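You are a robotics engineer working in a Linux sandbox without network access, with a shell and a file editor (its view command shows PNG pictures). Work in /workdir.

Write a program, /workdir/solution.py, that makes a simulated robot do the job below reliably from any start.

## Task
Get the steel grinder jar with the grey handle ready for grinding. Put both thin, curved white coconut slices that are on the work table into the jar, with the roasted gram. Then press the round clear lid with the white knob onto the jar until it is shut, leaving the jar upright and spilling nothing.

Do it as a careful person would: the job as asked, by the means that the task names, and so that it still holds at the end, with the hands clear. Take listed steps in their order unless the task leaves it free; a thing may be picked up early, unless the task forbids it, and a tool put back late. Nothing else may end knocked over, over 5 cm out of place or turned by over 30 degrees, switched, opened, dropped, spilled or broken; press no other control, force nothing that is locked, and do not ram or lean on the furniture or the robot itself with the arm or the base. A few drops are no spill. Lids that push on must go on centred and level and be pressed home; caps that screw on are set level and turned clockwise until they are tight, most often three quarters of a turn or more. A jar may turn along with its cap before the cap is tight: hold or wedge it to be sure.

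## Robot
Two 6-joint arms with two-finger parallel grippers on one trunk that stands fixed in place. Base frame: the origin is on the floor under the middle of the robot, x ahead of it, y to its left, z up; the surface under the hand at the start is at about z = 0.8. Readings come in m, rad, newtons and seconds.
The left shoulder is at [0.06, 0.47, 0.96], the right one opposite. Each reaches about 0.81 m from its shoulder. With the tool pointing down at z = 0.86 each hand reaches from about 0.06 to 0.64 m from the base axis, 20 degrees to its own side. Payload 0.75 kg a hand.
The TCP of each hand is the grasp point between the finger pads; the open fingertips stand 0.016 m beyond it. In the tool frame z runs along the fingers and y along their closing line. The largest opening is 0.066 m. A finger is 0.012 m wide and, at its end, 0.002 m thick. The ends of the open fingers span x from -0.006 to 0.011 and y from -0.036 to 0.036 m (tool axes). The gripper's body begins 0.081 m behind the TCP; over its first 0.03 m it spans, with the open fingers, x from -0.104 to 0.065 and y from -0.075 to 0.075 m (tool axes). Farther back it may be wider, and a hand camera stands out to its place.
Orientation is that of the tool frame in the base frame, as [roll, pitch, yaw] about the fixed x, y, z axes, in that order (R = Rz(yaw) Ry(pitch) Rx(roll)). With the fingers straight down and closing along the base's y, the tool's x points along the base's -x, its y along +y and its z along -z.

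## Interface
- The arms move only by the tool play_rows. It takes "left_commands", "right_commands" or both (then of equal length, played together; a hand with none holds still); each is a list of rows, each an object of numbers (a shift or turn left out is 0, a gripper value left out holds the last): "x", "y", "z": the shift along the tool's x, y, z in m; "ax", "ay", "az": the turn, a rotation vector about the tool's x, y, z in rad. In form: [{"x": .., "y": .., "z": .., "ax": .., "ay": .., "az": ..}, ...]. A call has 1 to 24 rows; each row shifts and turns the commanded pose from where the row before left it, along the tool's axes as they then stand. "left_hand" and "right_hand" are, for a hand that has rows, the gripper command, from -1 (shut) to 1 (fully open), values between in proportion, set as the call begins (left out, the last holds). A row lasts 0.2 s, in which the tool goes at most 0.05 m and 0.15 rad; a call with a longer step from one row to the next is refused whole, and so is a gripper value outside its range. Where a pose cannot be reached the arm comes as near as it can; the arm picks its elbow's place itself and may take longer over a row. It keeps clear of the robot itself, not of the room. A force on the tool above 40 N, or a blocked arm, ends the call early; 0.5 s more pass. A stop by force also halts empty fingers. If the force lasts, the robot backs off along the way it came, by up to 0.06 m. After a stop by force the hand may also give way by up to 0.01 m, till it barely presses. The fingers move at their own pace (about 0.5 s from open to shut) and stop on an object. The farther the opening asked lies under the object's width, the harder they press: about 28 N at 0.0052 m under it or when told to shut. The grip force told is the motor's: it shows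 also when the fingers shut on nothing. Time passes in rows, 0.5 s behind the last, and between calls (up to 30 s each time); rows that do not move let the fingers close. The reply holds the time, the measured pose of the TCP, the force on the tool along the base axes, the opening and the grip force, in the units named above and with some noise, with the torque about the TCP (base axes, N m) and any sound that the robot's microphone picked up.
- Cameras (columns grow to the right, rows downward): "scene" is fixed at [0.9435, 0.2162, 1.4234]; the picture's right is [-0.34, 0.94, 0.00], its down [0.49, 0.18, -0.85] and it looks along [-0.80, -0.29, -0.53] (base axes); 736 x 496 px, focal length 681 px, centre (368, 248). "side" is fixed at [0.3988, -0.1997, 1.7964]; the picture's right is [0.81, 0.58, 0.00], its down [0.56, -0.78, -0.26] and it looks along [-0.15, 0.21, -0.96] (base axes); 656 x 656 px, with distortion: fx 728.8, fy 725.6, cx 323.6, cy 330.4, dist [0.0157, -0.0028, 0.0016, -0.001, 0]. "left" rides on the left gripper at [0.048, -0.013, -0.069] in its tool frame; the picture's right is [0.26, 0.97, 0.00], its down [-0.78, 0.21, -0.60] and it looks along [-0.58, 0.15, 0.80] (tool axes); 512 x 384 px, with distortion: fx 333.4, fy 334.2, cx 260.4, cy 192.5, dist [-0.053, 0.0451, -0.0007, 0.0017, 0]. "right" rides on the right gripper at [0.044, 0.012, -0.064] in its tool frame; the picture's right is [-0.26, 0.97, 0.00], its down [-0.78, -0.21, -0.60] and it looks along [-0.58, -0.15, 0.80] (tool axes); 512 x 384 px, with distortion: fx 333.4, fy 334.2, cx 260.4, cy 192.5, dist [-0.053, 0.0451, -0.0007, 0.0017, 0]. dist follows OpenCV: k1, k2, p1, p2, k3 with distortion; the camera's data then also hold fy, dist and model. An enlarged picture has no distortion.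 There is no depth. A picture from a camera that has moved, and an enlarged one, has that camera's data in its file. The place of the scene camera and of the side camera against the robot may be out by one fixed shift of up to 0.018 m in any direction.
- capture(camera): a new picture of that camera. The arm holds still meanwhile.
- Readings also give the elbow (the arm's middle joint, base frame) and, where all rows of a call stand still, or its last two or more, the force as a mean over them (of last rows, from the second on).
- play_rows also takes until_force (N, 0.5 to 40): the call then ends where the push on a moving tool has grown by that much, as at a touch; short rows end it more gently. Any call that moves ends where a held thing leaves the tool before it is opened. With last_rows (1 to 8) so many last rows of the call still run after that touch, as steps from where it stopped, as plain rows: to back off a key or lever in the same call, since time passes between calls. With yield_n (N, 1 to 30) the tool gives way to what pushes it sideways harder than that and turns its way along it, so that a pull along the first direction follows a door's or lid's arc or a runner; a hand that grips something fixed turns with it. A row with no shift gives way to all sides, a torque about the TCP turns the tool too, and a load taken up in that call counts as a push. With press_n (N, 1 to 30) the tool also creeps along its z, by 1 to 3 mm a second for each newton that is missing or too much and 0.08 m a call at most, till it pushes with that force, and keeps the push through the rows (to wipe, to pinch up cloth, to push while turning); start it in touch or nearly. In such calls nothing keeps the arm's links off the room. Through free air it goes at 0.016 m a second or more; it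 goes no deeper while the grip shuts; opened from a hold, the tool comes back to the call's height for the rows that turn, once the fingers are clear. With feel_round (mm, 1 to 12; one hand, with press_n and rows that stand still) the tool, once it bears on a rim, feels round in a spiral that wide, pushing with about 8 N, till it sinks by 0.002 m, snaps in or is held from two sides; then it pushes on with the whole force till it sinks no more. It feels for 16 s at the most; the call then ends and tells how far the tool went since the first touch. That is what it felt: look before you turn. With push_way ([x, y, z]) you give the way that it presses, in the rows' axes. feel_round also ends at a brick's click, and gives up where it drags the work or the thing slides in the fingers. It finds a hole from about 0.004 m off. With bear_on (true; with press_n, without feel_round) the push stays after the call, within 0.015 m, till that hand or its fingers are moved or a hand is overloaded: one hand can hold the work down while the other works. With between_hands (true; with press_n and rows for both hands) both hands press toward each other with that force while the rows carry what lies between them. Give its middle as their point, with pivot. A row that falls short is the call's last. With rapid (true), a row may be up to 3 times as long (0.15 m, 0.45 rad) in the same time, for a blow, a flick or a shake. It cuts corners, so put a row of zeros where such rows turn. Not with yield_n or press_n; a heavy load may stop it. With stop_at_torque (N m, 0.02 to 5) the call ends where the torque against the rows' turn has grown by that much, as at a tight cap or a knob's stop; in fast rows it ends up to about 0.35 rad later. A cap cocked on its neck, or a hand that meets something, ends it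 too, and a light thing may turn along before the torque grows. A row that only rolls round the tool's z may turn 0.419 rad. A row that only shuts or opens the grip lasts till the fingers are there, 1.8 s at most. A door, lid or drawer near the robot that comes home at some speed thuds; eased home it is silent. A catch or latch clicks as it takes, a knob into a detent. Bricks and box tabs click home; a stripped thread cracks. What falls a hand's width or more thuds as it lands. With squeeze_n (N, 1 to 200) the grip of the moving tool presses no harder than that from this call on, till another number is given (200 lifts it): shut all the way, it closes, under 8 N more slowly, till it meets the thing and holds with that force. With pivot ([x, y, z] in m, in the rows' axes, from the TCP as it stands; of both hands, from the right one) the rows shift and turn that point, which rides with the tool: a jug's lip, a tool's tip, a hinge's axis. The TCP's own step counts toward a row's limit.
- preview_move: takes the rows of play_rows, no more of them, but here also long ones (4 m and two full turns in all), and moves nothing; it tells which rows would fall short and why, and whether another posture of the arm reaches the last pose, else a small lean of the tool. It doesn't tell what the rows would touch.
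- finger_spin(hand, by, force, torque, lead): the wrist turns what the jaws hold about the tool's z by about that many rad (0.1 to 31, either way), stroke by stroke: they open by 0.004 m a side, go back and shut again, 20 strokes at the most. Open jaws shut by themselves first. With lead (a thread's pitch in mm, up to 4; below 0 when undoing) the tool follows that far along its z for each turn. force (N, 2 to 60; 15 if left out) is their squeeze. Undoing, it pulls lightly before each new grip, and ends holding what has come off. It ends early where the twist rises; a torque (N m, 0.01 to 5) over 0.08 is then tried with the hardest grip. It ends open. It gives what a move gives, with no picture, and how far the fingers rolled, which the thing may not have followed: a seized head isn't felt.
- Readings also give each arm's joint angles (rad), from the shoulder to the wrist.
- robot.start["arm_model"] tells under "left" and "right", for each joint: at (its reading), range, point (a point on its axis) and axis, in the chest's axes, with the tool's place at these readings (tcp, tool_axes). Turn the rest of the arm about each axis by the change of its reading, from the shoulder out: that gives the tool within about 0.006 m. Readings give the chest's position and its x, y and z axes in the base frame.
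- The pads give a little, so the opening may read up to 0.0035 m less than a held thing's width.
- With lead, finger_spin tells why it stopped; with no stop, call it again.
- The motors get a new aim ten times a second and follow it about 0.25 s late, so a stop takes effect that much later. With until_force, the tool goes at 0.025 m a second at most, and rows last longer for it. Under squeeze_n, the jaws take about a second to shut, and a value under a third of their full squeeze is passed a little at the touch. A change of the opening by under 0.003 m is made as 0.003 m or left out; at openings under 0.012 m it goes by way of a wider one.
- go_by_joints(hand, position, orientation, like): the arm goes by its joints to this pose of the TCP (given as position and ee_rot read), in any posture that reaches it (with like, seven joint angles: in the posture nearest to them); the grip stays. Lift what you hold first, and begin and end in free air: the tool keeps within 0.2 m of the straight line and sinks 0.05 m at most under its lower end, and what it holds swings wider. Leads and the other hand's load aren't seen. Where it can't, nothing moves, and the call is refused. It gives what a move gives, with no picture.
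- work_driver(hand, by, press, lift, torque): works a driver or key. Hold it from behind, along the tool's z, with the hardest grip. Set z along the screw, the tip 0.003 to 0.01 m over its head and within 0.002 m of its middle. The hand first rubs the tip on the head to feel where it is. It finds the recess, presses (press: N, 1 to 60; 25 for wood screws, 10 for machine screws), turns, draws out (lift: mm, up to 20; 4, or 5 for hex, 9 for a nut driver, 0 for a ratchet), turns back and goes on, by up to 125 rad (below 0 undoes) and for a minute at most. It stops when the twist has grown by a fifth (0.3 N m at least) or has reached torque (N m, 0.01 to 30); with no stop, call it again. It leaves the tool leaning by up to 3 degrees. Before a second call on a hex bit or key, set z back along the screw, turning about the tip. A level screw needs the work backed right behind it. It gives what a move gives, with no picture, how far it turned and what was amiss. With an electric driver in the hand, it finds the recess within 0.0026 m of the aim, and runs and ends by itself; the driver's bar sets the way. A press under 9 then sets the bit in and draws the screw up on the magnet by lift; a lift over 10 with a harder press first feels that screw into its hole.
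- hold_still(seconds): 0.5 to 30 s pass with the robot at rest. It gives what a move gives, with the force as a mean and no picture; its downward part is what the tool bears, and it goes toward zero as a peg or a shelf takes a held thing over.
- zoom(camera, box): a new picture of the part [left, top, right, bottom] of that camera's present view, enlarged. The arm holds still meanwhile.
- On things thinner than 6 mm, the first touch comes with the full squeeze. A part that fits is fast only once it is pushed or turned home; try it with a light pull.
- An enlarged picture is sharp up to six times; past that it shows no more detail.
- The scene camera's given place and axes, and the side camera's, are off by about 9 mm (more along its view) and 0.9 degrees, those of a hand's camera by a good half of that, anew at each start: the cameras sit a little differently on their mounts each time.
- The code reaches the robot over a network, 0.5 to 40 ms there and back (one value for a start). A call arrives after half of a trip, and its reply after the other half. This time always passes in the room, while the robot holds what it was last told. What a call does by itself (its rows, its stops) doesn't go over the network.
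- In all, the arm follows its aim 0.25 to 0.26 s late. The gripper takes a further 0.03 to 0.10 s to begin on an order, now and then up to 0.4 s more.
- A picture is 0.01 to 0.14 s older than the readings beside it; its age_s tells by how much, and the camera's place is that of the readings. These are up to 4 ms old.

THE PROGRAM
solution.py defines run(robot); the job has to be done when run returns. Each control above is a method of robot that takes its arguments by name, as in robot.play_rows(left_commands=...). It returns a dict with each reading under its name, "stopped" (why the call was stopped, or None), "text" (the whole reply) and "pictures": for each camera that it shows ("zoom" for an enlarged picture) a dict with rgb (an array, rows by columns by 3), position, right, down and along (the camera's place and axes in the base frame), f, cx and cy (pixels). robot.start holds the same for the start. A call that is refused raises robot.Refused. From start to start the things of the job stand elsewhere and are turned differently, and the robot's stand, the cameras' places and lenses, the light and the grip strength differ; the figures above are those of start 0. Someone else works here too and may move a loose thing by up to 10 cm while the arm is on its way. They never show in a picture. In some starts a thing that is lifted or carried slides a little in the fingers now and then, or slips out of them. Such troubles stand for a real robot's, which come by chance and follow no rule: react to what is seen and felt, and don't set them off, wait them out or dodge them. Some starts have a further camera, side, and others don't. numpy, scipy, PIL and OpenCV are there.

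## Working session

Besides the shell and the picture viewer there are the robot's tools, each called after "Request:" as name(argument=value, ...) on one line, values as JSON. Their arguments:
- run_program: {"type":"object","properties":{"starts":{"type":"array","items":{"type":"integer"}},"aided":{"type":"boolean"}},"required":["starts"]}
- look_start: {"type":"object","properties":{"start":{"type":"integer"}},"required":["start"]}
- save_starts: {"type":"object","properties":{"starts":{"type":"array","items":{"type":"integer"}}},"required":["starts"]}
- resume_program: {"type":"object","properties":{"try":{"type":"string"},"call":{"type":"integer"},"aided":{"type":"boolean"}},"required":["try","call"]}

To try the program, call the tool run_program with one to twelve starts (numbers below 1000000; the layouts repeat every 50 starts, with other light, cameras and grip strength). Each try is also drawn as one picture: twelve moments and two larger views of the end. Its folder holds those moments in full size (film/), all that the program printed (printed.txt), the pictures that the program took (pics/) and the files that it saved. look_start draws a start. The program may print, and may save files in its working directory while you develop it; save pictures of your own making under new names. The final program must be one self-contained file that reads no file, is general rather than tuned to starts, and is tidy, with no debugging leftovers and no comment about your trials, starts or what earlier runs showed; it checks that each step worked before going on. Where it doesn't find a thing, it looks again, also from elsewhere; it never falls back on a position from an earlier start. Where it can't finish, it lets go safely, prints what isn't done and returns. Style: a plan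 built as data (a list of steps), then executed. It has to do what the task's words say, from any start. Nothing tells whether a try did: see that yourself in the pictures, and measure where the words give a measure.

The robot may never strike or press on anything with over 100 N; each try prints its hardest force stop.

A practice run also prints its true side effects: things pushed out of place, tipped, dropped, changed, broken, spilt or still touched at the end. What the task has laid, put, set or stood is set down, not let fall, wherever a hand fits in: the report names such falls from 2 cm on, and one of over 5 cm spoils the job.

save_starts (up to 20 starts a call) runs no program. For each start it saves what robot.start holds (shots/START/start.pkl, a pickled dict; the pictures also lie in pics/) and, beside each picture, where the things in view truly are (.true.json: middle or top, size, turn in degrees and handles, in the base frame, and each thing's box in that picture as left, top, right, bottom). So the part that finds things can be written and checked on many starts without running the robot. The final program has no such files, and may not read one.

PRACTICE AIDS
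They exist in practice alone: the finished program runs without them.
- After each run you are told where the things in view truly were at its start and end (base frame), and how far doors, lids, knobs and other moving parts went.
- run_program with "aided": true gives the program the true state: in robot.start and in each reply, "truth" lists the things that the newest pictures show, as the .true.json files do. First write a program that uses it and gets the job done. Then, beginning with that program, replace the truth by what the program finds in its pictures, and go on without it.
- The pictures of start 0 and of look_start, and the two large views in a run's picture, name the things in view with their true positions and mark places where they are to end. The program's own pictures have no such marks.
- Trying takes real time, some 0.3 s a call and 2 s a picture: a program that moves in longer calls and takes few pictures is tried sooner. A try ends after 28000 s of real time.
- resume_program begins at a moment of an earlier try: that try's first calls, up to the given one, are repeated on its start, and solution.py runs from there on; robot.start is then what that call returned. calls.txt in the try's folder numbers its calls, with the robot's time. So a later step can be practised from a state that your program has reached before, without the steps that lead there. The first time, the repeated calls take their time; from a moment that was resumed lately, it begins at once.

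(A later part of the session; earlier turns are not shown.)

View /workdir/dev/a.png

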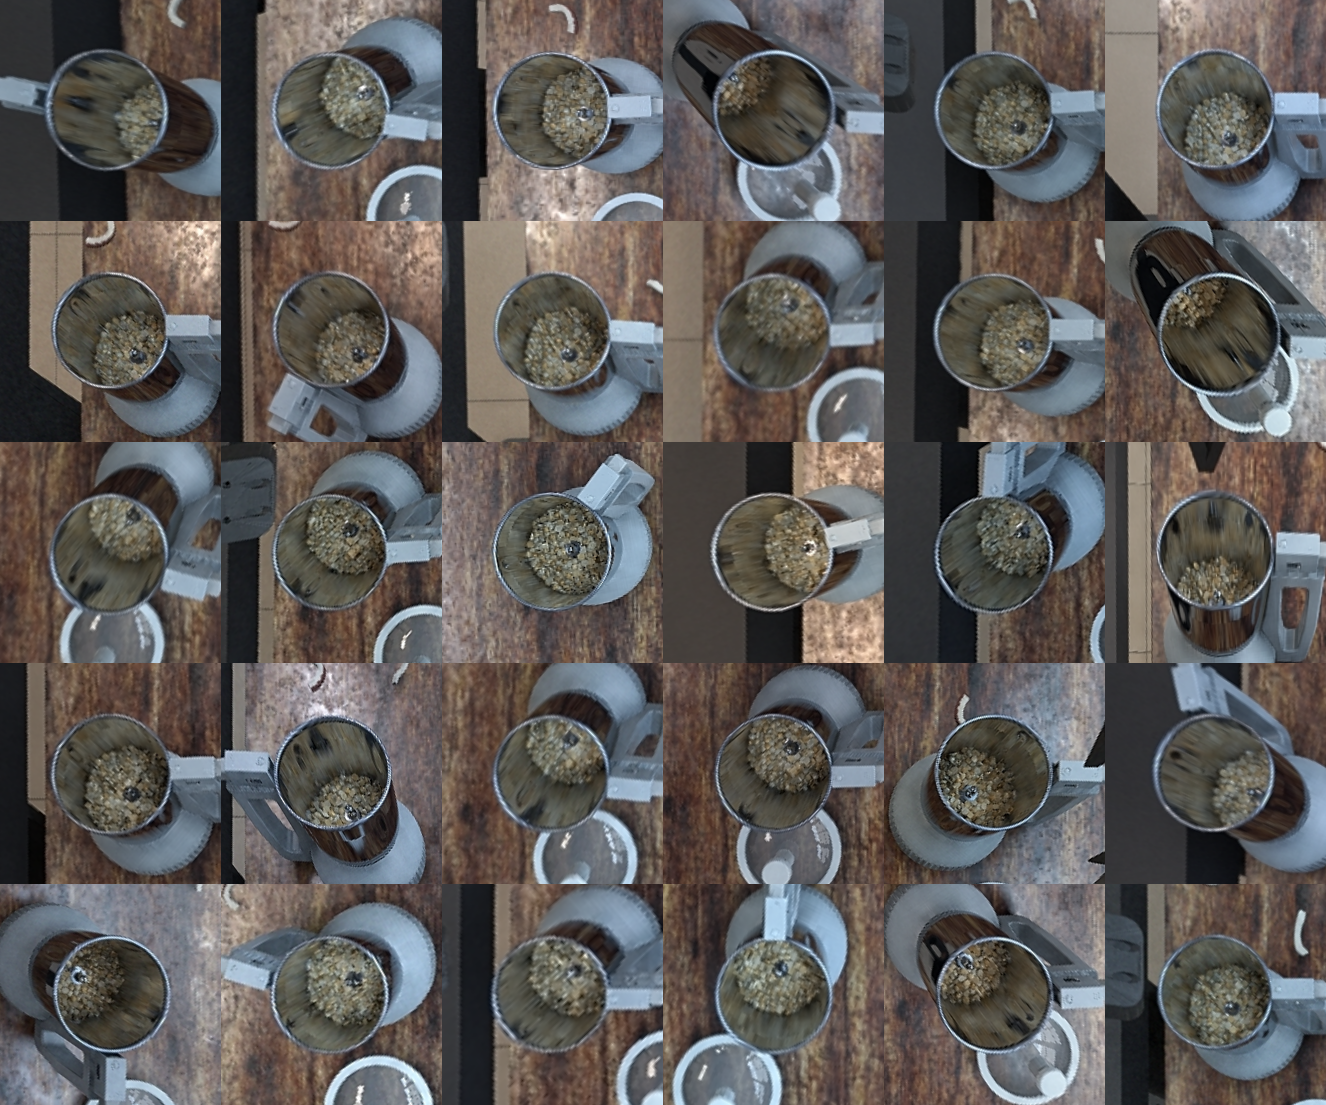

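```bash
cd /workdir && wc -l dev/src/*.py && cat dev/src/1_head.py dev/src/2_view.py dev/src/3_arm.py
```

```text
   99 dev/src/1_head.py
   79 dev/src/2_view.py
  197 dev/src/3_arm.py
  159 dev/src/4_calib.py
  234 dev/src/5_detect.py
  108 dev/src/6_plan.py
  380 dev/src/7_job.py
 1256 total
"""Puts two coconut slices into a grinder jar and presses the jar's lid shut.

The arms' readings are some millimetres and degrees off, so the program first calibrates both
arms against the grain of the table, as their hand cameras see it. Everything after that is
measured and planned in the table's frame. Poses are 4 x 4 matrices; units are m, rad and N.
"""
from dataclasses import dataclass
from itertools import product

import cv2
import numpy as np
from scipy import ndimage
from scipy.optimize import least_squares
from scipy.spatial import cKDTree
from scipy.spatial.transform import Rotation

TABLE = 0.8
WORK_AREA = (0.14, -0.48, 0.68, 0.48)       # least x, least y, greatest x, greatest y
UP = np.array([0.0, 0.0, 1.0])

# The hand, in its tool frame.
OPEN = 0.066
FINGERTIP = np.array([0.003, 0.0, 0.016])
FINGER_SECTIONS = ((0.016, -0.002, 0.008, 0.002), (-0.015, -0.011, 0.013, 0.014),
                   (-0.045, -0.020, 0.018, 0.032), (-0.065, -0.026, 0.020, 0.034))  # z, x, x, thickness
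CAMERA = np.array([0.046, 0.0, -0.067])
WRIST = np.array([0.0, 0.0, -0.2])
WRIST_REACH = 0.585
CRUISE = 1.19       # the wrist's height at which the hand and its load pass over everything
DEAD_BAND = np.array([0.003, 0.032, 0.008, 0.003, 0.009, 0.003])    # of each joint's friction


class Trouble(Exception):
    """A step did not work; the text says why."""


# ---------------------------------------------------------------------------------- geometry

def frame(rotation=np.eye(3), position=(0.0, 0.0, 0.0)):
    pose = np.eye(4)
    pose[:3, :3], pose[:3, 3] = rotation, position
    return pose


def turn(vector):
    return cv2.Rodrigues(np.array(vector, float))[0]


def turn_of(rotation):
    return Rotation.from_matrix(rotation).as_rotvec()


def place(pose, points):
    return np.asarray(points) @ pose[:3, :3].T + pose[:3, 3]


def nudge(change, about):
    """The motion that turns by change[3:] about a point and shifts by change[:3]."""
    rotation = turn(change[3:])
    return frame(rotation, about - rotation @ about + change[:3])


def gap(pose, other):
    """The shift and the turn that lead from one pose to another."""
    return np.r_[other[:3, 3] - pose[:3, 3], turn_of(other[:3, :3] @ pose[:3, :3].T)]


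def shifted(pose, shift):
    return frame(position=shift) @ pose


def direction(angle):
    return np.stack([np.cos(angle), np.sin(angle), np.zeros_like(angle)], -1)


def tilt_of(pose):
    return float(np.arccos(min(pose[2, 2], 1.0)))


def apart(point, other):
    """The distance between two points as seen from above."""
    return float(np.hypot(point[0] - other[0], point[1] - other[1]))


def hand_pose(position, heading, pitch=0.0, roll=0.0, point=(0.0, 0.0, 0.0)):
    """The tool pose with its `point` at `position`, the fingers down and the camera facing `heading`.

    A positive pitch swings the fingers toward the heading, about their closing line; a roll
    swings them sideways.
    """
    rotation = turn(UP * heading) @ turn([roll, 0.0, 0.0]) @ turn([0.0, np.pi - pitch, 0.0])
    return frame(rotation, np.asarray(position) - rotation @ point)


def finger_corners(side, opening):
    return np.array([(x, side * (opening / 2 + y), z) for z, back, front, thickness in FINGER_SECTIONS
                     for x in (back, front) for y in (0.0, thickness)])


# ---------------------------------------------------------------------------------- pictures

@dataclass
class Grid:
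    """A level raster over the table; its columns run along x and its rows along y."""
    box: tuple
    step: float

    @classmethod
    def around(cls, centre, half, step):
        return cls((centre[0] - half, centre[1] - half, centre[0] + half, centre[1] + half), step)

    @property
    def size(self):
        return tuple(round((self.box[i + 2] - self.box[i]) / self.step) + 1 for i in (0, 1))

    def xy(self, cells):
        return np.asarray(cells, float) * self.step + self.box[:2]

    def points(self):
        return self.xy(np.stack(np.meshgrid(*map(np.arange, self.size)), -1))


class View:
    """A hand camera's picture without distortion, and the camera's pose."""

    def __init__(self, picture, opening):
        self.lens = np.array([[picture["f"], 0, picture["cx"]],
                              [0, picture.get("fy", picture["f"]), picture["cy"]], [0, 0, 1.0]])
        height, width = picture["rgb"].shape[:2]
        bend = np.array(picture.get("dist", np.zeros(5)), float)
        maps = cv2.initUndistortRectifyMap(self.lens, bend, None, self.lens, (width, height), cv2.CV_32F)
        self.rgb = cv2.remap(picture["rgb"], *maps, cv2.INTER_CUBIC, borderMode=cv2.BORDER_REPLICATE)
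        self.rgb = self.rgb.astype(np.float32)
        self.clear = np.zeros((height, width), np.uint8)
        self.clear[2:-2, 2:-2] = 1
        axes = np.array([picture["right"], picture["down"], picture["along"]]).T
        self.pose = frame(turn(turn_of(axes)), picture["position"])
        self.opening = opening
        self.joints = None
        self.hand = None

    def pixels(self, points):
        local = (np.asarray(points) - self.pose[:3, 3]) @ self.pose[:3, :3]
        return local[..., :2] / np.maximum(local[..., 2:], 0.005) * self.lens.diagonal()[:2] + self.lens[:2, 2]

    def rays(self, pixels):
        """The rays through these pixels, in the camera's axes."""
        return np.c_[(pixels - self.lens[:2, 2]) / self.lens.diagonal()[:2], np.ones(len(pixels))]

    def without(self, points, margin=4):
        """The mask of clear pixels, less the outline of a convex body."""
        hull = cv2.convexHull(self.pixels(points).round().astype(np.int32))
        mask = cv2.fillConvexPoly(self.clear.copy(), hull, 0)
        return cv2.polylines(mask, [hull], True, 0, 2 * margin + 1)

    def mask_fingers(self):
        for side in (-1, 1):
            self.clear = self.without(place(self.hand, finger_corners(side, self.opening)))

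    def from_above(self, grid, height, clear=None, slant=1.1):
        """The picture as it falls on a level plane, and where that is seen at under `slant` from above."""
        corner = np.r_[grid.box[:2], height] - self.pose[:3, 3]
        warp = self.lens @ self.pose[:3, :3].T @ np.c_[np.eye(3)[:, :2] * grid.step, corner]
        blur = 0.4 * grid.step * self.lens[0, 0] / (self.pose[2, 3] - height)
        rgb = cv2.GaussianBlur(self.rgb, (0, 0), blur) if blur > 0.6 else self.rgb
        rgb = cv2.warpPerspective(rgb, warp, grid.size, flags=cv2.INTER_LINEAR | cv2.WARP_INVERSE_MAP)
        seen = cv2.warpPerspective(self.clear if clear is None else clear, warp, grid.size,
                                   flags=cv2.INTER_NEAREST | cv2.WARP_INVERSE_MAP)
        offset = np.linalg.norm(grid.points() - self.pose[:2, 3], axis=-1)
        return rgb, (seen > 0) & (offset < np.tan(slant) * (self.pose[2, 3] - height))


def masked_blur(image, seen, sigma):
    weight = seen.astype(np.float32)
    return (cv2.GaussianBlur(image * weight, (0, 0), sigma)
            / np.maximum(cv2.GaussianBlur(weight, (0, 0), sigma), 1e-3))


# -------------------------------------------------------------------------------------- arms

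class Arm:
    """One arm: its model, the errors of its readings, and its moves in the table's frame."""

    # How far each error may be off: joint zeros, joint sag, the arm's foot, the camera's mount.
    ERROR_SPREAD = np.repeat([0.04, 0.03, 0.006, 0.008, 0.0005, 0.01], [6, 6, 3, 3, 3, 3])
    MOVING = [0, 1, 3, 4, 5, 6]

    def __init__(self, robot, name):
        self.robot, self.name = robot, name
        model = robot.start["arm_model"][name]
        chest = frame(np.array(robot.start["chest axes"]).T, robot.start["chest position"])
        self.rest, self.limits, points, axes = (np.array(model[key])[self.MOVING]
                                                for key in ("at", "range", "point", "axis"))
        self.points, self.axes = place(chest, points), axes @ chest[:3, :3].T
        self.axes /= np.linalg.norm(self.axes, axis=1, keepdims=True)
        self.tool = chest @ frame(turn(turn_of(np.array(model["tool_axes"]).T)), model["tcp"])
        self.shoulder = self.points[1]
        self.side = np.sign(self.shoulder[1])
        self.errors = np.zeros(len(self.ERROR_SPREAD))
        self.touch_up = np.eye(4)       # what the newest picture adds to the model
        self.slack = np.zeros(6)        # where each joint stands in its dead band, from -1 to 1
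        self.joints = self.rest
        self.load = None                # the thing in the fingers
        self.snapped = False            # whether a snap was heard since this was last cleared
        self.note(robot.start)
        self.command = self.read_pose
        self.told_mount = self.mount = (np.linalg.inv(self.read_pose)
                                        @ View(robot.start["pictures"][name], OPEN).pose)

    def chain(self, joints):
        """The tool's pose as it would be read at these joint angles, and its Jacobian."""
        moved, axes, points = np.eye(4), [], []
        for axis, point, angle in zip(self.axes, self.points, joints - self.rest):
            axes.append(moved[:3, :3] @ axis)
            points.append(place(moved, point))
            moved = moved @ nudge(np.r_[0.0, 0.0, 0.0, axis * angle], point)
        pose = moved @ self.tool
        return pose, np.c_[np.cross(axes, pose[:3, 3] - points), axes].T

    def modelled(self, joints, errors):
        """Where the tool truly is at these joint readings, given the arm's errors."""
        load = -self.chain(joints)[1][2]
        bent = self.chain(joints + errors[:6] + errors[6:12] * load)[0]
        return nudge(errors[12:18], self.shoulder) @ bent

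    def camera_mount(self, errors):
        return nudge(errors[18:], FINGERTIP) @ self.mount

    def true_pose(self, joints):
        return self.touch_up @ self.modelled(joints, self.errors)

    def solve(self, pose, pose_at, joints):
        """The joint angles near `joints` at which pose_at gives this pose."""
        for _ in range(40):
            miss = gap(pose_at(joints), pose)
            if np.abs(miss).max() < 1e-5:
                break
            step = np.linalg.lstsq(self.chain(joints)[1], miss, rcond=1e-3)[0]
            joints = joints + step * min(1.0, 0.5 / np.abs(step[:5]).max())
        return joints

    def read_joints(self, pose, near):
        return self.solve(pose, lambda joints: self.chain(joints)[0], near)

    def wrist(self, pose):
        """The wrist's place at this tool pose, from the shoulder."""
        return place(pose, WRIST) - self.shoulder

    def twist(self, pose):
        """Roughly the last joint's angle at this pose."""
        return np.angle((pose[1, 1] - 1j * pose[0, 1]) / (self.wrist(pose)[:2] @ [1, 1j]))

    def raised(self, pose, height):
        """The pose so much higher, and drawn toward the shoulder if it would be out of reach."""
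        wrist = self.wrist(pose) + UP * height
        share = np.sqrt(max((WRIST_REACH - 0.002) ** 2 - wrist[2] ** 2, 0.0)) / np.linalg.norm(wrist[:2])
        return shifted(pose, np.r_[wrist[:2] * min(share - 1, 0.0), height])

    def way_up(self, pose):
        """Poses that lead from this one up to cruising height."""
        return [self.raised(pose, height) for height in np.linspace(0, max(CRUISE - place(pose, WRIST)[2], 0), 7)]

    def joints_for(self, pose):
        """The joint readings that put the tool truly at this pose, or None if it is out of reach."""
        wrist = self.wrist(pose)
        if np.linalg.norm(wrist) > WRIST_REACH + 0.005 or np.linalg.norm(wrist[:2]) < 0.15:
            return None
        seed = np.array([np.arctan2(wrist[1], wrist[0]) * self.axes[0, 2], 0.2, 1.3, 0.0, 1.5, 0.0])
        joints = self.solve(pose, self.true_pose, seed)
        joints[5] = (joints[5] + np.pi) % (2 * np.pi) - np.pi
        within = (joints > self.limits[:, 0] + 0.1).all() and (joints < self.limits[:, 1] - 0.1).all()
        exact = np.abs(gap(self.true_pose(joints), pose)).max() < 1e-3
        return joints if within and exact and joints[4] > 0.3 else None

    @property
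    def pose(self):
        return self.true_pose(self.joints)

    def note(self, reply):
        """Takes over the readings of a reply."""
        self.read_pose = frame(Rotation.from_euler("xyz", reply[self.name + "_ee_rot"]).as_matrix(),
                               reply[self.name + "_position"])
        self.joints = self.read_joints(self.read_pose, np.array(reply[self.name + "_joint angles"])[self.MOVING])
        self.opening = reply[self.name + "_gripper_width"]
        self.force = np.array(reply[self.name + "_wrist_force"])
        self.snapped |= any("heard" in line and "snap" in line for line in reply["text"].splitlines())
        self.reply = reply

    def play(self, poses, **options):
        """Leads the commanded pose through these poses, a row for each."""
        for first in range(0, len(poses), 24):
            rows = []
            for pose in poses[first:first + 24]:
                step = gap(np.eye(4), np.linalg.inv(self.command) @ pose)
                rows.append(dict(zip(("x", "y", "z", "ax", "ay", "az"), step.tolist())))
                self.command = pose
            reply = self.robot.play_rows(**{self.name + "_commands": rows}, **options)
            self.note(reply)
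            if reply["stopped"]:
                self.command, self.slack = self.read_pose, np.zeros(6)
                raise Trouble(f"the {self.name} arm was {reply['stopped']}")

    def drive(self, joints, pace):
        """Goes toward these joint readings with the wrist on a straight line, `pace` m a row at most.

        A joint that has to turn back is first led through its dead band.
        """
        before, aimed = self.joints, self.read_joints(self.command, self.joints)
        way = joints - before
        take_up = np.where(np.abs(way) > 0.0008, np.sign(way) - self.slack, 0.0) * DEAD_BAND / 2
        start, end = self.command, self.chain(aimed + way + take_up)[0]
        roll = (way + take_up)[5] * np.sign(self.axes[5] @ self.tool[:3, 2])
        swing = turn_of(end[:3, :3] @ turn(-UP * roll) @ start[:3, :3].T)
        wrists = place(start, WRIST), place(end, WRIST)
        angle = np.linalg.norm(swing) + abs(roll)
        length = np.linalg.norm(wrists[1] - wrists[0]) + np.linalg.norm(swing) * abs(WRIST[2])
        count = int(1.6 * max(length / pace, angle / min(0.14, 5 * pace))) + 1
        poses = []
        for share in (1 - np.cos(np.pi * np.arange(1, count + 1) / count)) / 2:
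            rotation = turn(swing * share) @ start[:3, :3] @ turn(UP * roll * share)
            poses.append(frame(rotation, wrists[0] + share * (wrists[1] - wrists[0]) - rotation @ WRIST))
        self.play(poses + [end])
        moved = self.joints - before
        self.slack = np.where(np.abs(moved) > 0.003, np.sign(moved),
                              np.clip(self.slack + 2 * (way + take_up - moved) / DEAD_BAND, -1, 1))

    def move(self, pose, pace=0.045, within=None):
        """Goes to a true pose; with `within`, corrects until it is that near."""
        joints = self.joints_for(pose)
        if joints is None:
            raise Trouble(f"the {self.name} arm cannot reach {pose[:3, 3].round(3)}")
        for _ in range(6):
            self.drive(joints, pace)
            miss = gap(self.pose, pose)
            if within is None or max(np.linalg.norm(miss[:3]), 0.1 * np.linalg.norm(miss[3:])) < within:
                break

    def lower(self, pose, step=0.003):
        """Goes straight down toward a pose until it is there or blocked; tells how much is left."""
        stalls = 0
        while (left := self.pose[2, 3] - pose[2, 3]) > 0.0005 and stalls < 3:
            self.move(shifted(pose, UP * max(left - max(step, left - 4 * step), 0.0)), 0.012)
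            stalls = stalls + 1 if left - (self.pose[2, 3] - pose[2, 3]) < 0.0004 else 0
        return left

    def rise(self):
        """Goes up to cruising height."""
        if place(self.pose, WRIST)[2] < CRUISE - 0.01:
            way = self.way_up(self.pose)
            self.move(way[2], 0.015)
            self.move(way[-1], 0.025)

    def travel(self, pose):
        """Goes at cruising height to the top of the way down to a pose."""
        self.rise()
        self.move(self.way_up(pose)[-1], 0.045 if self.load is None else 0.03)

    def park(self):
        self.travel(hand_pose([0.26, self.side * 0.5, 1.08], 0.0))

    def grip(self, opening, **options):
        self.play([self.command] * 4, **{self.name + "_hand": 2 * opening / OPEN - 1}, **options)

    def capture(self):
        """A picture from the hand's camera, placed by the arm's model."""
        view = View(self.robot.capture(camera=self.name)["pictures"][self.name], self.opening)
        view.joints = self.read_joints(view.pose @ np.linalg.inv(self.told_mount), self.joints)
        self.locate(view)
        return view

    def locate(self, view):
        view.hand = self.modelled(view.joints, self.errors)
        view.pose = view.hand @ self.camera_mount(self.errors)
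```

```bash
cd /workdir && cat dev/src/4_calib.py dev/src/5_detect.py
```

```text
# ------------------------------------------------------------------------------- calibration

def find_mount(arm, views):
    """Shifts the camera's mount so that the open fingertips lie where the pictures show them."""
    grey = cv2.resize(np.mean([view.rgb.mean(-1) for view in views], 0), None, fx=4, fy=4)
    dark, light = np.percentile(grey, 10), np.percentile(grey[:len(grey) // 2], 30)
    mask = cv2.morphologyEx((grey < 0.55 * dark + 0.45 * light).astype(np.uint8), cv2.MORPH_OPEN, np.ones((5, 5)))
    labels, count = ndimage.label(mask)
    fingers = np.argsort(np.bincount(labels.ravel())[1:])[-2:] + 1
    if count < 2:
        raise Trouble(f"the {arm.name} camera does not show its fingers")
    blobs = [(np.argwhere(labels == label)[:, ::-1] + 0.5) / 4 - 0.5 for label in fingers]
    blobs.sort(key=lambda blob: blob[:, 0].mean())
    rays, corners = [], []
    for side, blob in zip((-1, 1), blobs):
        tip = blob[np.argmax(blob @ [-side * 0.6, -0.8])]
        ray = arm.mount[:3, :3] @ views[0].rays(tip[None])[0]
        rays.append(np.cross(np.eye(3), ray / np.linalg.norm(ray)))
        corners.append(rays[-1] @ [FINGER_SECTIONS[0][2], side * views[0].opening / 2, FINGERTIP[2]])
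    position = np.linalg.lstsq(np.vstack(rays), np.concatenate(corners), rcond=None)[0]
    if np.linalg.norm(position - arm.told_mount[:3, 3]) > 0.03:
        raise Trouble(f"the {arm.name} camera does not show its fingertips")
    arm.mount = frame(arm.mount[:3, :3], position)


@dataclass
class Grain:
    """The marks in the table's grain that one picture shows."""
    rays: np.ndarray
    looks: np.ndarray

    @classmethod
    def of(cls, view):
        grid = Grid.around(view.pose[:2, 3] + 0.6 * view.pose[:2, 2] * (view.pose[2, 3] - TABLE),
                           min(0.35, 1.3 * (view.pose[2, 3] - TABLE)), 0.001)
        rgb, seen = view.from_above(grid, TABLE)
        grey = rgb.mean(-1)
        level = masked_blur(grey, seen, 10)
        detail = np.clip(128 + 250 * seen * (grey - level) / (level + 10), 0, 255).astype(np.uint8)
        sift = cv2.SIFT_create(2000, contrastThreshold=0.02)
        marks = sift.detect(detail, cv2.erode(seen.astype(np.uint8), np.ones((9, 9))))
        marks = list({mark.pt: mark for mark in marks}.values())
        if not marks:
            return cls(np.zeros((0, 3)), np.zeros((0, 128), np.float32))
        for mark in marks:
            mark.angle = 0.0
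        marks, looks = sift.compute(detail, marks)
        spots = grid.xy([np.array(mark.pt) - 0.25 for mark in marks])
        return cls(view.rays(view.pixels(np.c_[spots, np.full(len(spots), TABLE)])), looks)


def on_table(camera, rays):
    """Where rays meet the table, and how that changes with a shift and a turn of the camera."""
    rays = rays @ camera[:3, :3].T
    reach = rays * ((TABLE - camera[2, 3]) / rays[:, 2:])
    slide = np.eye(3)[:2] - (rays[:, :2] / rays[:, 2:])[:, :, None] * UP
    swing = np.cross(np.eye(3), reach[:, None, :]).transpose(0, 2, 1)
    return camera[:2, 3] + reach[:, :2], np.concatenate([slide, slide @ swing], 2)


def match_grain(spots, looks, other_spots, other_looks, radius):
    """The index pairs of marks that look alike and lie within `radius` of each other."""
    if min(len(spots), len(other_spots)) < 12:
        return np.zeros((2, 0), int)
    near = cKDTree(spots).sparse_distance_matrix(cKDTree(other_spots), radius, output_type="ndarray")
    likeness = np.zeros((len(spots), len(other_spots)), np.float32)
    likeness[near["i"], near["j"]] = (looks @ other_looks.T)[near["i"], near["j"]] / 512 ** 2
    first = np.flatnonzero(likeness.max(1) > 0.85)
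    second = likeness[first].argmax(1)
    if len(first) < 12:
        return np.zeros((2, 0), int)
    agree = cv2.findHomography(spots[first] * 1000, other_spots[second] * 1000, cv2.RANSAC, 1.5)[1].ravel() > 0
    return np.array([first, second])[:, agree & (agree.sum() >= 20)]


class TableMap:
    """The table's grain, by which the arms are calibrated and later pictures are placed."""

    WOBBLE = np.repeat([0.001, 0.0015], 3)      # of a single picture about the arm's model
    NOISE = 0.0006

    def __init__(self, shots):
        """Fits the errors of the arms so that all `shots`, (arm, view) each, agree on the grain."""
        grains = [Grain.of(view) for _, view in shots]
        spots = [on_table(view.pose, grain.rays)[0] for (_, view), grain in zip(shots, grains)]
        links = []
        for i in range(len(shots)):
            for j in range(i):
                pairs = match_grain(spots[i], grains[i].looks, spots[j], grains[j].looks, 0.08)
                pairs = pairs[:, ::pairs.shape[1] // 80 + 1]
                if pairs.size:
                    links.append(((i, grains[i].rays[pairs[0]]), (j, grains[j].rays[pairs[1]])))
        self.links = len(links)
        self.adjust(shots, links)
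        self.spots = np.vstack([on_table(view.pose, grain.rays)[0] for (_, view), grain in zip(shots, grains)])
        self.looks = np.vstack([grain.looks for grain in grains])

    def adjust(self, shots, links):
        arms = list(dict.fromkeys(arm for arm, _ in shots))
        each = len(Arm.ERROR_SPREAD)
        spread = np.r_[np.tile(Arm.ERROR_SPREAD, len(arms)), np.tile(self.WOBBLE, len(shots))]
        values = np.zeros(len(spread))
        for tolerance in (100, 30, 10, 4, 2, 2, 2, None):
            slopes = []
            for index, (arm, view) in enumerate(shots):
                own = each * arms.index(arm) + np.arange(each)
                wobble = each * len(arms) + 6 * index + np.arange(6)
                arm.errors = values[own]
                arm.locate(view)
                slope = np.zeros((6, len(values)))
                for column, errors in zip(own, arm.errors + 1e-5 * np.eye(each)):
                    slope[:, column] = gap(view.pose, arm.modelled(view.joints, errors) @ arm.camera_mount(errors)) / 1e-5
                slope[:, wobble] = np.eye(6)
                slopes.append(slope)
                self.shift(view, values[wobble])
            if tolerance is None:
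                break
            normal, pull = np.diag(spread ** -2), -values / spread ** 2
            self.misses = []
            for (i, rays), (j, other_rays) in links:
                here, by_here = on_table(shots[i][1].pose, rays)
                there, by_there = on_table(shots[j][1].pose, other_rays)
                miss = (here - there) / self.NOISE
                self.misses.append(np.median(np.linalg.norm(miss, axis=1)))
                weight = np.repeat(1 / (1 + (miss ** 2).sum(1) / tolerance ** 2), 2)
                local = np.concatenate([by_here, -by_there], 2).reshape(-1, 12) / self.NOISE
                both = np.vstack([slopes[i], slopes[j]])
                normal += both.T @ (local.T * weight @ local) @ both
                pull -= both.T @ (local.T @ (weight * miss.ravel()))
            values = values + np.linalg.solve(normal, pull)
        self.values = values

    @staticmethod
    def shift(view, change):
        motion = nudge(change, view.pose[:3, 3].copy())
        view.pose, view.hand = motion @ view.pose, motion @ view.hand

    def settle(self, view):
        """Moves a new picture the little that makes it fit the grain; tells whether it could."""
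        grain = Grain.of(view)
        spots = on_table(view.pose, grain.rays)[0]
        if len(spots) < 12:
            return False
        near = np.flatnonzero(cKDTree(spots).query(self.spots, distance_upper_bound=0.01)[0] < 0.01)
        first, second = match_grain(spots, grain.looks, self.spots[near], self.looks[near], 0.01)
        self.matched = len(first)
        if not len(first):
            return False
        noise = self.NOISE * max(1.0, np.sqrt(len(first) / 80))

        def misses(change):
            camera = nudge(change, view.pose[:3, 3]) @ view.pose
            miss = on_table(camera, grain.rays[first])[0] - self.spots[near[second]]
            return np.r_[miss.ravel() / noise, change / (1.5 * self.WOBBLE)]

        self.shift(view, least_squares(misses, np.zeros(6), x_scale=self.WOBBLE).x)
        return True


# ---------------------------------------------------------------------------- finding things

def whiteness(rgb):
    return np.log(rgb[..., 1] + rgb[..., 2] + 20)


def blueness(rgb):
    return np.log((rgb[..., 2] + 12) / (rgb[..., 0] + 12))


@dataclass(frozen=True)
class Band:
    """A level ring on a round thing that stands out from what lies on both sides of it."""
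    radius: float
    height: float       # over the thing's foot
    width: float
    shade: object       # what it has more of than its surroundings
    contrast: float     # the least that counts


JAR_RIM = Band(0.0565, 0.1022, 0.004, blueness, 0.08)
LID_RING = Band(0.0541, 0.0087, 0.0096, whiteness, 0.12)


def search_band(views, band, grid, foot=TABLE):
    """The best place on the grid for a band's middle, and the share of its edges that show there."""
    pad = int((band.radius + band.width) / grid.step) + 2
    wide = Grid(tuple(np.add(grid.box, np.array([-1, -1, 1, 1]) * pad * grid.step)), grid.step)
    votes = np.zeros((3,) + wide.size[::-1], np.float32)
    for view in views:
        rgb, seen = view.from_above(wide, foot + band.height)
        shade = cv2.GaussianBlur(band.shade(rgb), (0, 0), 0.7)
        slope = np.array(np.gradient(shade)[::-1])
        votes[:2] += seen * slope / (np.hypot(*slope) + band.contrast / 5)
        votes[2] += seen
    offsets = np.stack(np.meshgrid(*[np.arange(-pad, pad + 1) * grid.step] * 2))
    radii = np.hypot(*offsets) + 1e-9
    inner, outer = (np.exp(-((radii - band.radius - side * band.width / 2) / grid.step) ** 2) for side in (-1, 1))
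    total = (inner + outer).sum()
    agree = sum(cv2.filter2D(votes[axis], -1, (inner - outer) * offsets[axis] / radii / total) for axis in (0, 1))
    shown = cv2.filter2D(votes[2], -1, (inner + outer) / total)
    score = (agree / np.maximum(shown + 0.1, min(0.5 * len(views), 1.5)))[pad:-pad, pad:-pad]
    best = np.unravel_index(score.argmax(), score.shape)
    return grid.xy(best[::-1]), float(score[best])


def trace_band(view, band, pose, span):
    """The rays to the middle line of a band, looked for within `span` of where `pose` puts it."""
    step = 0.0002
    half = round(band.width / 2 / step)
    flank = min(half, 10)
    reach = round(span / step) + half + flank
    outward = direction(np.linspace(0, 2 * np.pi, 180, endpoint=False))
    radii = band.radius + step * np.arange(-reach, reach + 1)
    pixels = view.pixels(place(pose, outward[:, None] * radii[:, None] + UP * band.height)).astype(np.float32)
    shade = band.shade(cv2.remap(cv2.GaussianBlur(view.rgb, (0, 0), 0.7), pixels, None, cv2.INTER_LINEAR))
    clear = cv2.remap(view.clear, pixels, None, cv2.INTER_NEAREST).all(1)
    shade = ndimage.uniform_filter1d(shade, 3, 0, mode="wrap")
    rise = ndimage.correlate1d(shade, np.r_[-np.ones(flank), 0, np.ones(flank)] / flank, 1)
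    up, down = rise[:, flank:-flank - 2 * half], -rise[:, flank + 2 * half:-flank]
    best = np.sqrt(np.maximum(up, 0) * np.maximum(down, 0)).argmax(1)
    rows = np.arange(len(best))
    good = clear & (np.minimum(up, down)[rows, best] > band.contrast) & (best > 0) & (best < up.shape[1] - 1)
    return view.rays(pixels[rows, best + half + flank][good]) @ view.pose[:3, :3].T


def off_circle(eye, rays, pose, radius, height):
    """How far outside a circle of a thing the rays pass."""
    eye, rays = place(np.linalg.inv(pose), eye), rays @ pose[:3, :3]
    return np.linalg.norm(eye[:2] + rays[:, :2] * (height - eye[2]) / rays[:, 2:], axis=1) - radius


def fit_band(views, band, pose, free=2, spans=(0.005, 0.002)):
    """The pose of a band's thing, refined from `pose`; None if it isn't there.

    Of x, y, z and the two tilts, the first `free` may change.
    """
    scale = np.array([0.001, 0.001, 0.001, 0.02, 0.02])[:free]
    for span in spans:
        traces = [(view.pose[:3, 3], trace_band(view, band, pose, span)) for view in views]
        if sum(len(rays) for _, rays in traces) < 45:
            return None

        def moved(change):
            return nudge(np.r_[change, np.zeros(6 - free)], pose[:3, 3]) @ pose

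        def misses(change):
            return np.concatenate([off_circle(eye, rays, moved(change), band.radius, band.height)
                                   for eye, rays in traces] + [0.00002 * change / scale])

        fit = least_squares(misses, np.zeros(free), loss="cauchy", f_scale=0.0004, x_scale=scale)
        pose = moved(fit.x)
    return pose if (np.abs(fit.fun[:-free]) < 0.0008).sum() >= 45 else None


def find_standing(views, band, grid, foot=TABLE, free=2):
    centre, score = search_band(views, band, grid, foot)
    return fit_band(views, band, frame(position=[*centre, foot]), free) if score > 0.3 else None


def cylinder(*sections):
    """Corner points round the z axis, from (radius, height) pairs."""
    outward = direction(np.linspace(0, 2 * np.pi, 24, endpoint=False))
    return np.vstack([outward * radius + UP * height for radius, height in sections])


def box(xs, ys, zs):
    return np.array([(x, y, z) for x in xs for y in ys for z in zs])


GRAM = TABLE + 0.054        # the top of the gram in the jar
SEAT = 0.0995               # of the lid's foot over the jar's, before it is pressed home
JAR_BODY = cylinder((0.066, 0.0), (0.066, 0.014), (0.059, 0.104))
JAR_HANDLE = box((0.05, 0.124), (-0.014, 0.014), (0.0, 0.113))
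LID_BODY = cylinder((0.06, 0.0), (0.06, 0.01), (0.016, 0.047))


def find_jar(views, grid):
    """The pose of the jar's foot, with x toward its handle, or None."""
    jar = find_standing(views, JAR_RIM, grid)
    if jar is None:
        return None
    angles = np.radians(np.arange(0, 360, 2))
    top = direction(angles)[:, None] * np.linspace(0.066, 0.1, 12)[:, None] + jar[:3, 3] + UP * 0.111
    pale, count = np.zeros(len(angles)), np.zeros(len(angles))
    for view in views:
        pixels = view.pixels(top).astype(np.float32)
        clear = cv2.remap(view.clear, pixels, None, cv2.INTER_NEAREST)
        rgb = cv2.remap(view.rgb, pixels, None, cv2.INTER_LINEAR)
        table = view.rgb[view.clear > 0]
        grey = np.minimum(blueness(rgb) - np.median(blueness(table)), whiteness(rgb) - np.median(whiteness(table)))
        pale += (np.clip(grey, -0.1, 0.2) * clear).mean(1)
        count += clear.mean(1)
    pale = ndimage.gaussian_filter1d(pale / (count + 0.2), 2, mode="wrap")
    return frame(turn(UP * angles[pale.argmax()]), jar[:3, 3])


def paleness(views, grid, height, hidden=()):
    """How much paler than its surroundings each place is; views with glare on it count less."""
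    total, weights = np.zeros((2,) + grid.size[::-1])
    for view in views:
        clear = view.clear
        for body in hidden:
            clear = clear & view.without(body, 2)
        rgb, seen = view.from_above(grid, height, clear)
        if seen.any():
            shade = cv2.GaussianBlur(whiteness(rgb), (0, 0), 0.0008 / grid.step)
            shade = np.where(seen, shade, masked_blur(shade, seen, 0.008 / grid.step))
            coarse = cv2.resize(shade, None, fx=grid.step / 0.003, fy=grid.step / 0.003, interpolation=cv2.INTER_AREA)
            around = cv2.resize(ndimage.median_filter(coarse, 13), grid.size)
            weight = seen * np.exp(-3 * (around - np.median(around[seen])).clip(-0.5, 1.5))
            total, weights = total + weight * (shade - around), weights + weight
    return total / np.maximum(weights, 1e-6)


@dataclass
class Slice:
    """A coconut slice on the table, as an arc."""
    centre: np.ndarray
    radius: float
    facing: float       # the angle from the arc's centre to its middle
    length: float
    width: float
    paleness: float

    @classmethod
    def through(cls, spots, pale):
        """The arc that fits these spots best."""
        mean = spots.mean(0)
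        along, across = np.linalg.svd(spots - mean, full_matrices=False)[2]
        bend = np.polyfit((spots - mean) @ along, (spots - mean) @ across, 2)[0]

        def misses(centre):
            radii = np.linalg.norm(spots - centre, axis=1)
            return radii - radii.mean()

        centre = least_squares(misses, mean + 0.03 * np.sign(bend) * across, x_scale=0.01, max_nfev=30).x
        arms = (spots - centre) @ [1, 1j]
        facing, radius = np.angle(arms.mean()), np.abs(arms).mean()
        angles = np.angle(arms * np.exp(-1j * facing))
        return cls(centre, radius, facing, np.sqrt(12) * radius * angles.std(), np.sqrt(12) * np.abs(arms).std(), pale)

    def at(self, way):
        """The point so far along the arc from its middle, and the arc's heading there."""
        angle = self.facing + way / self.radius
        return np.r_[self.centre, TABLE] + self.radius * direction(angle), angle + np.pi / 2

    @property
    def middle(self):
        return self.at(0.0)[0]


def blobs(mask, grid, least, most):
    """The connected parts of a mask whose area lies between these limits."""
    count, labels, stats, _ = cv2.connectedComponentsWithStats(
        cv2.morphologyEx(mask.astype(np.uint8), cv2.MORPH_OPEN, np.ones((3, 3))))
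    return [np.nonzero(labels == label) for label in range(1, count)
            if least < stats[label, cv2.CC_STAT_AREA] * grid.step ** 2 < most]


def find_slices(views, grid, hidden):
    """The pale, thin, curved things on the table, the palest first."""
    pale = paleness(views, grid, TABLE + 0.004, hidden)
    found = []
    for level in (0.35, 0.25, 0.5, 0.18):
        for blob in blobs(pale > level, grid, 200e-6, 750e-6):
            arc = Slice.through(grid.xy(np.transpose(blob[::-1])), float(np.median(pale[blob])))
            solid = len(blob[0]) * grid.step ** 2 > 0.75 * arc.length * arc.width
            shaped = 0.012 < arc.radius < 0.058 and 0.038 < arc.length < 0.068 and 0.0045 < arc.width < 0.012
            if solid and shaped and arc.paleness > 0.33 and all(apart(arc.middle, old.middle) > 0.008 for old in found):
                found.append(arc)
    return sorted(found, key=lambda arc: -arc.paleness)


def shows_slice(view, arc):
    """Whether a picture from close by still shows something pale where a slice was."""
    pixels = view.pixels([arc.at(way)[0] + UP * 0.004 for way in np.linspace(-0.018, 0.018, 19)]).astype(np.float32)
    clear = cv2.remap(view.clear, pixels[None], None, cv2.INTER_NEAREST)[0] > 0
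    shade = whiteness(cv2.remap(view.rgb, pixels[None], None, cv2.INTER_LINEAR))[0]
    table = np.percentile(whiteness(view.rgb[view.clear > 0]), 30)
    return not clear.any() or np.percentile(shade[clear], 25) > table + 0.25


def slices_in_jar(view, jar):
    """How many slices lie on the gram, and the spots that they cover, in the jar's frame."""
    grid = Grid.around(jar[:2, 3], 0.052, 0.0005)
    rgb, seen = view.from_above(grid, GRAM + 0.004)
    radii = np.linalg.norm(grid.points() - jar[:2, 3], axis=-1)
    seen &= radii < 0.05
    shade = cv2.GaussianBlur(whiteness(rgb), (0, 0), 2)
    parts = blobs(seen & (shade > np.median(shade[seen]) + 0.4), grid, 150e-6, 1.0)
    count = sum(1 + (len(part[0]) * grid.step ** 2 > 620e-6) for part in parts)
    spots = np.vstack([np.zeros((0, 2))] + [grid.xy(np.transpose(part[::-1])[::10]) for part in parts])
    return count, place(np.linalg.inv(jar), np.c_[spots, np.full(len(spots), GRAM)])
```

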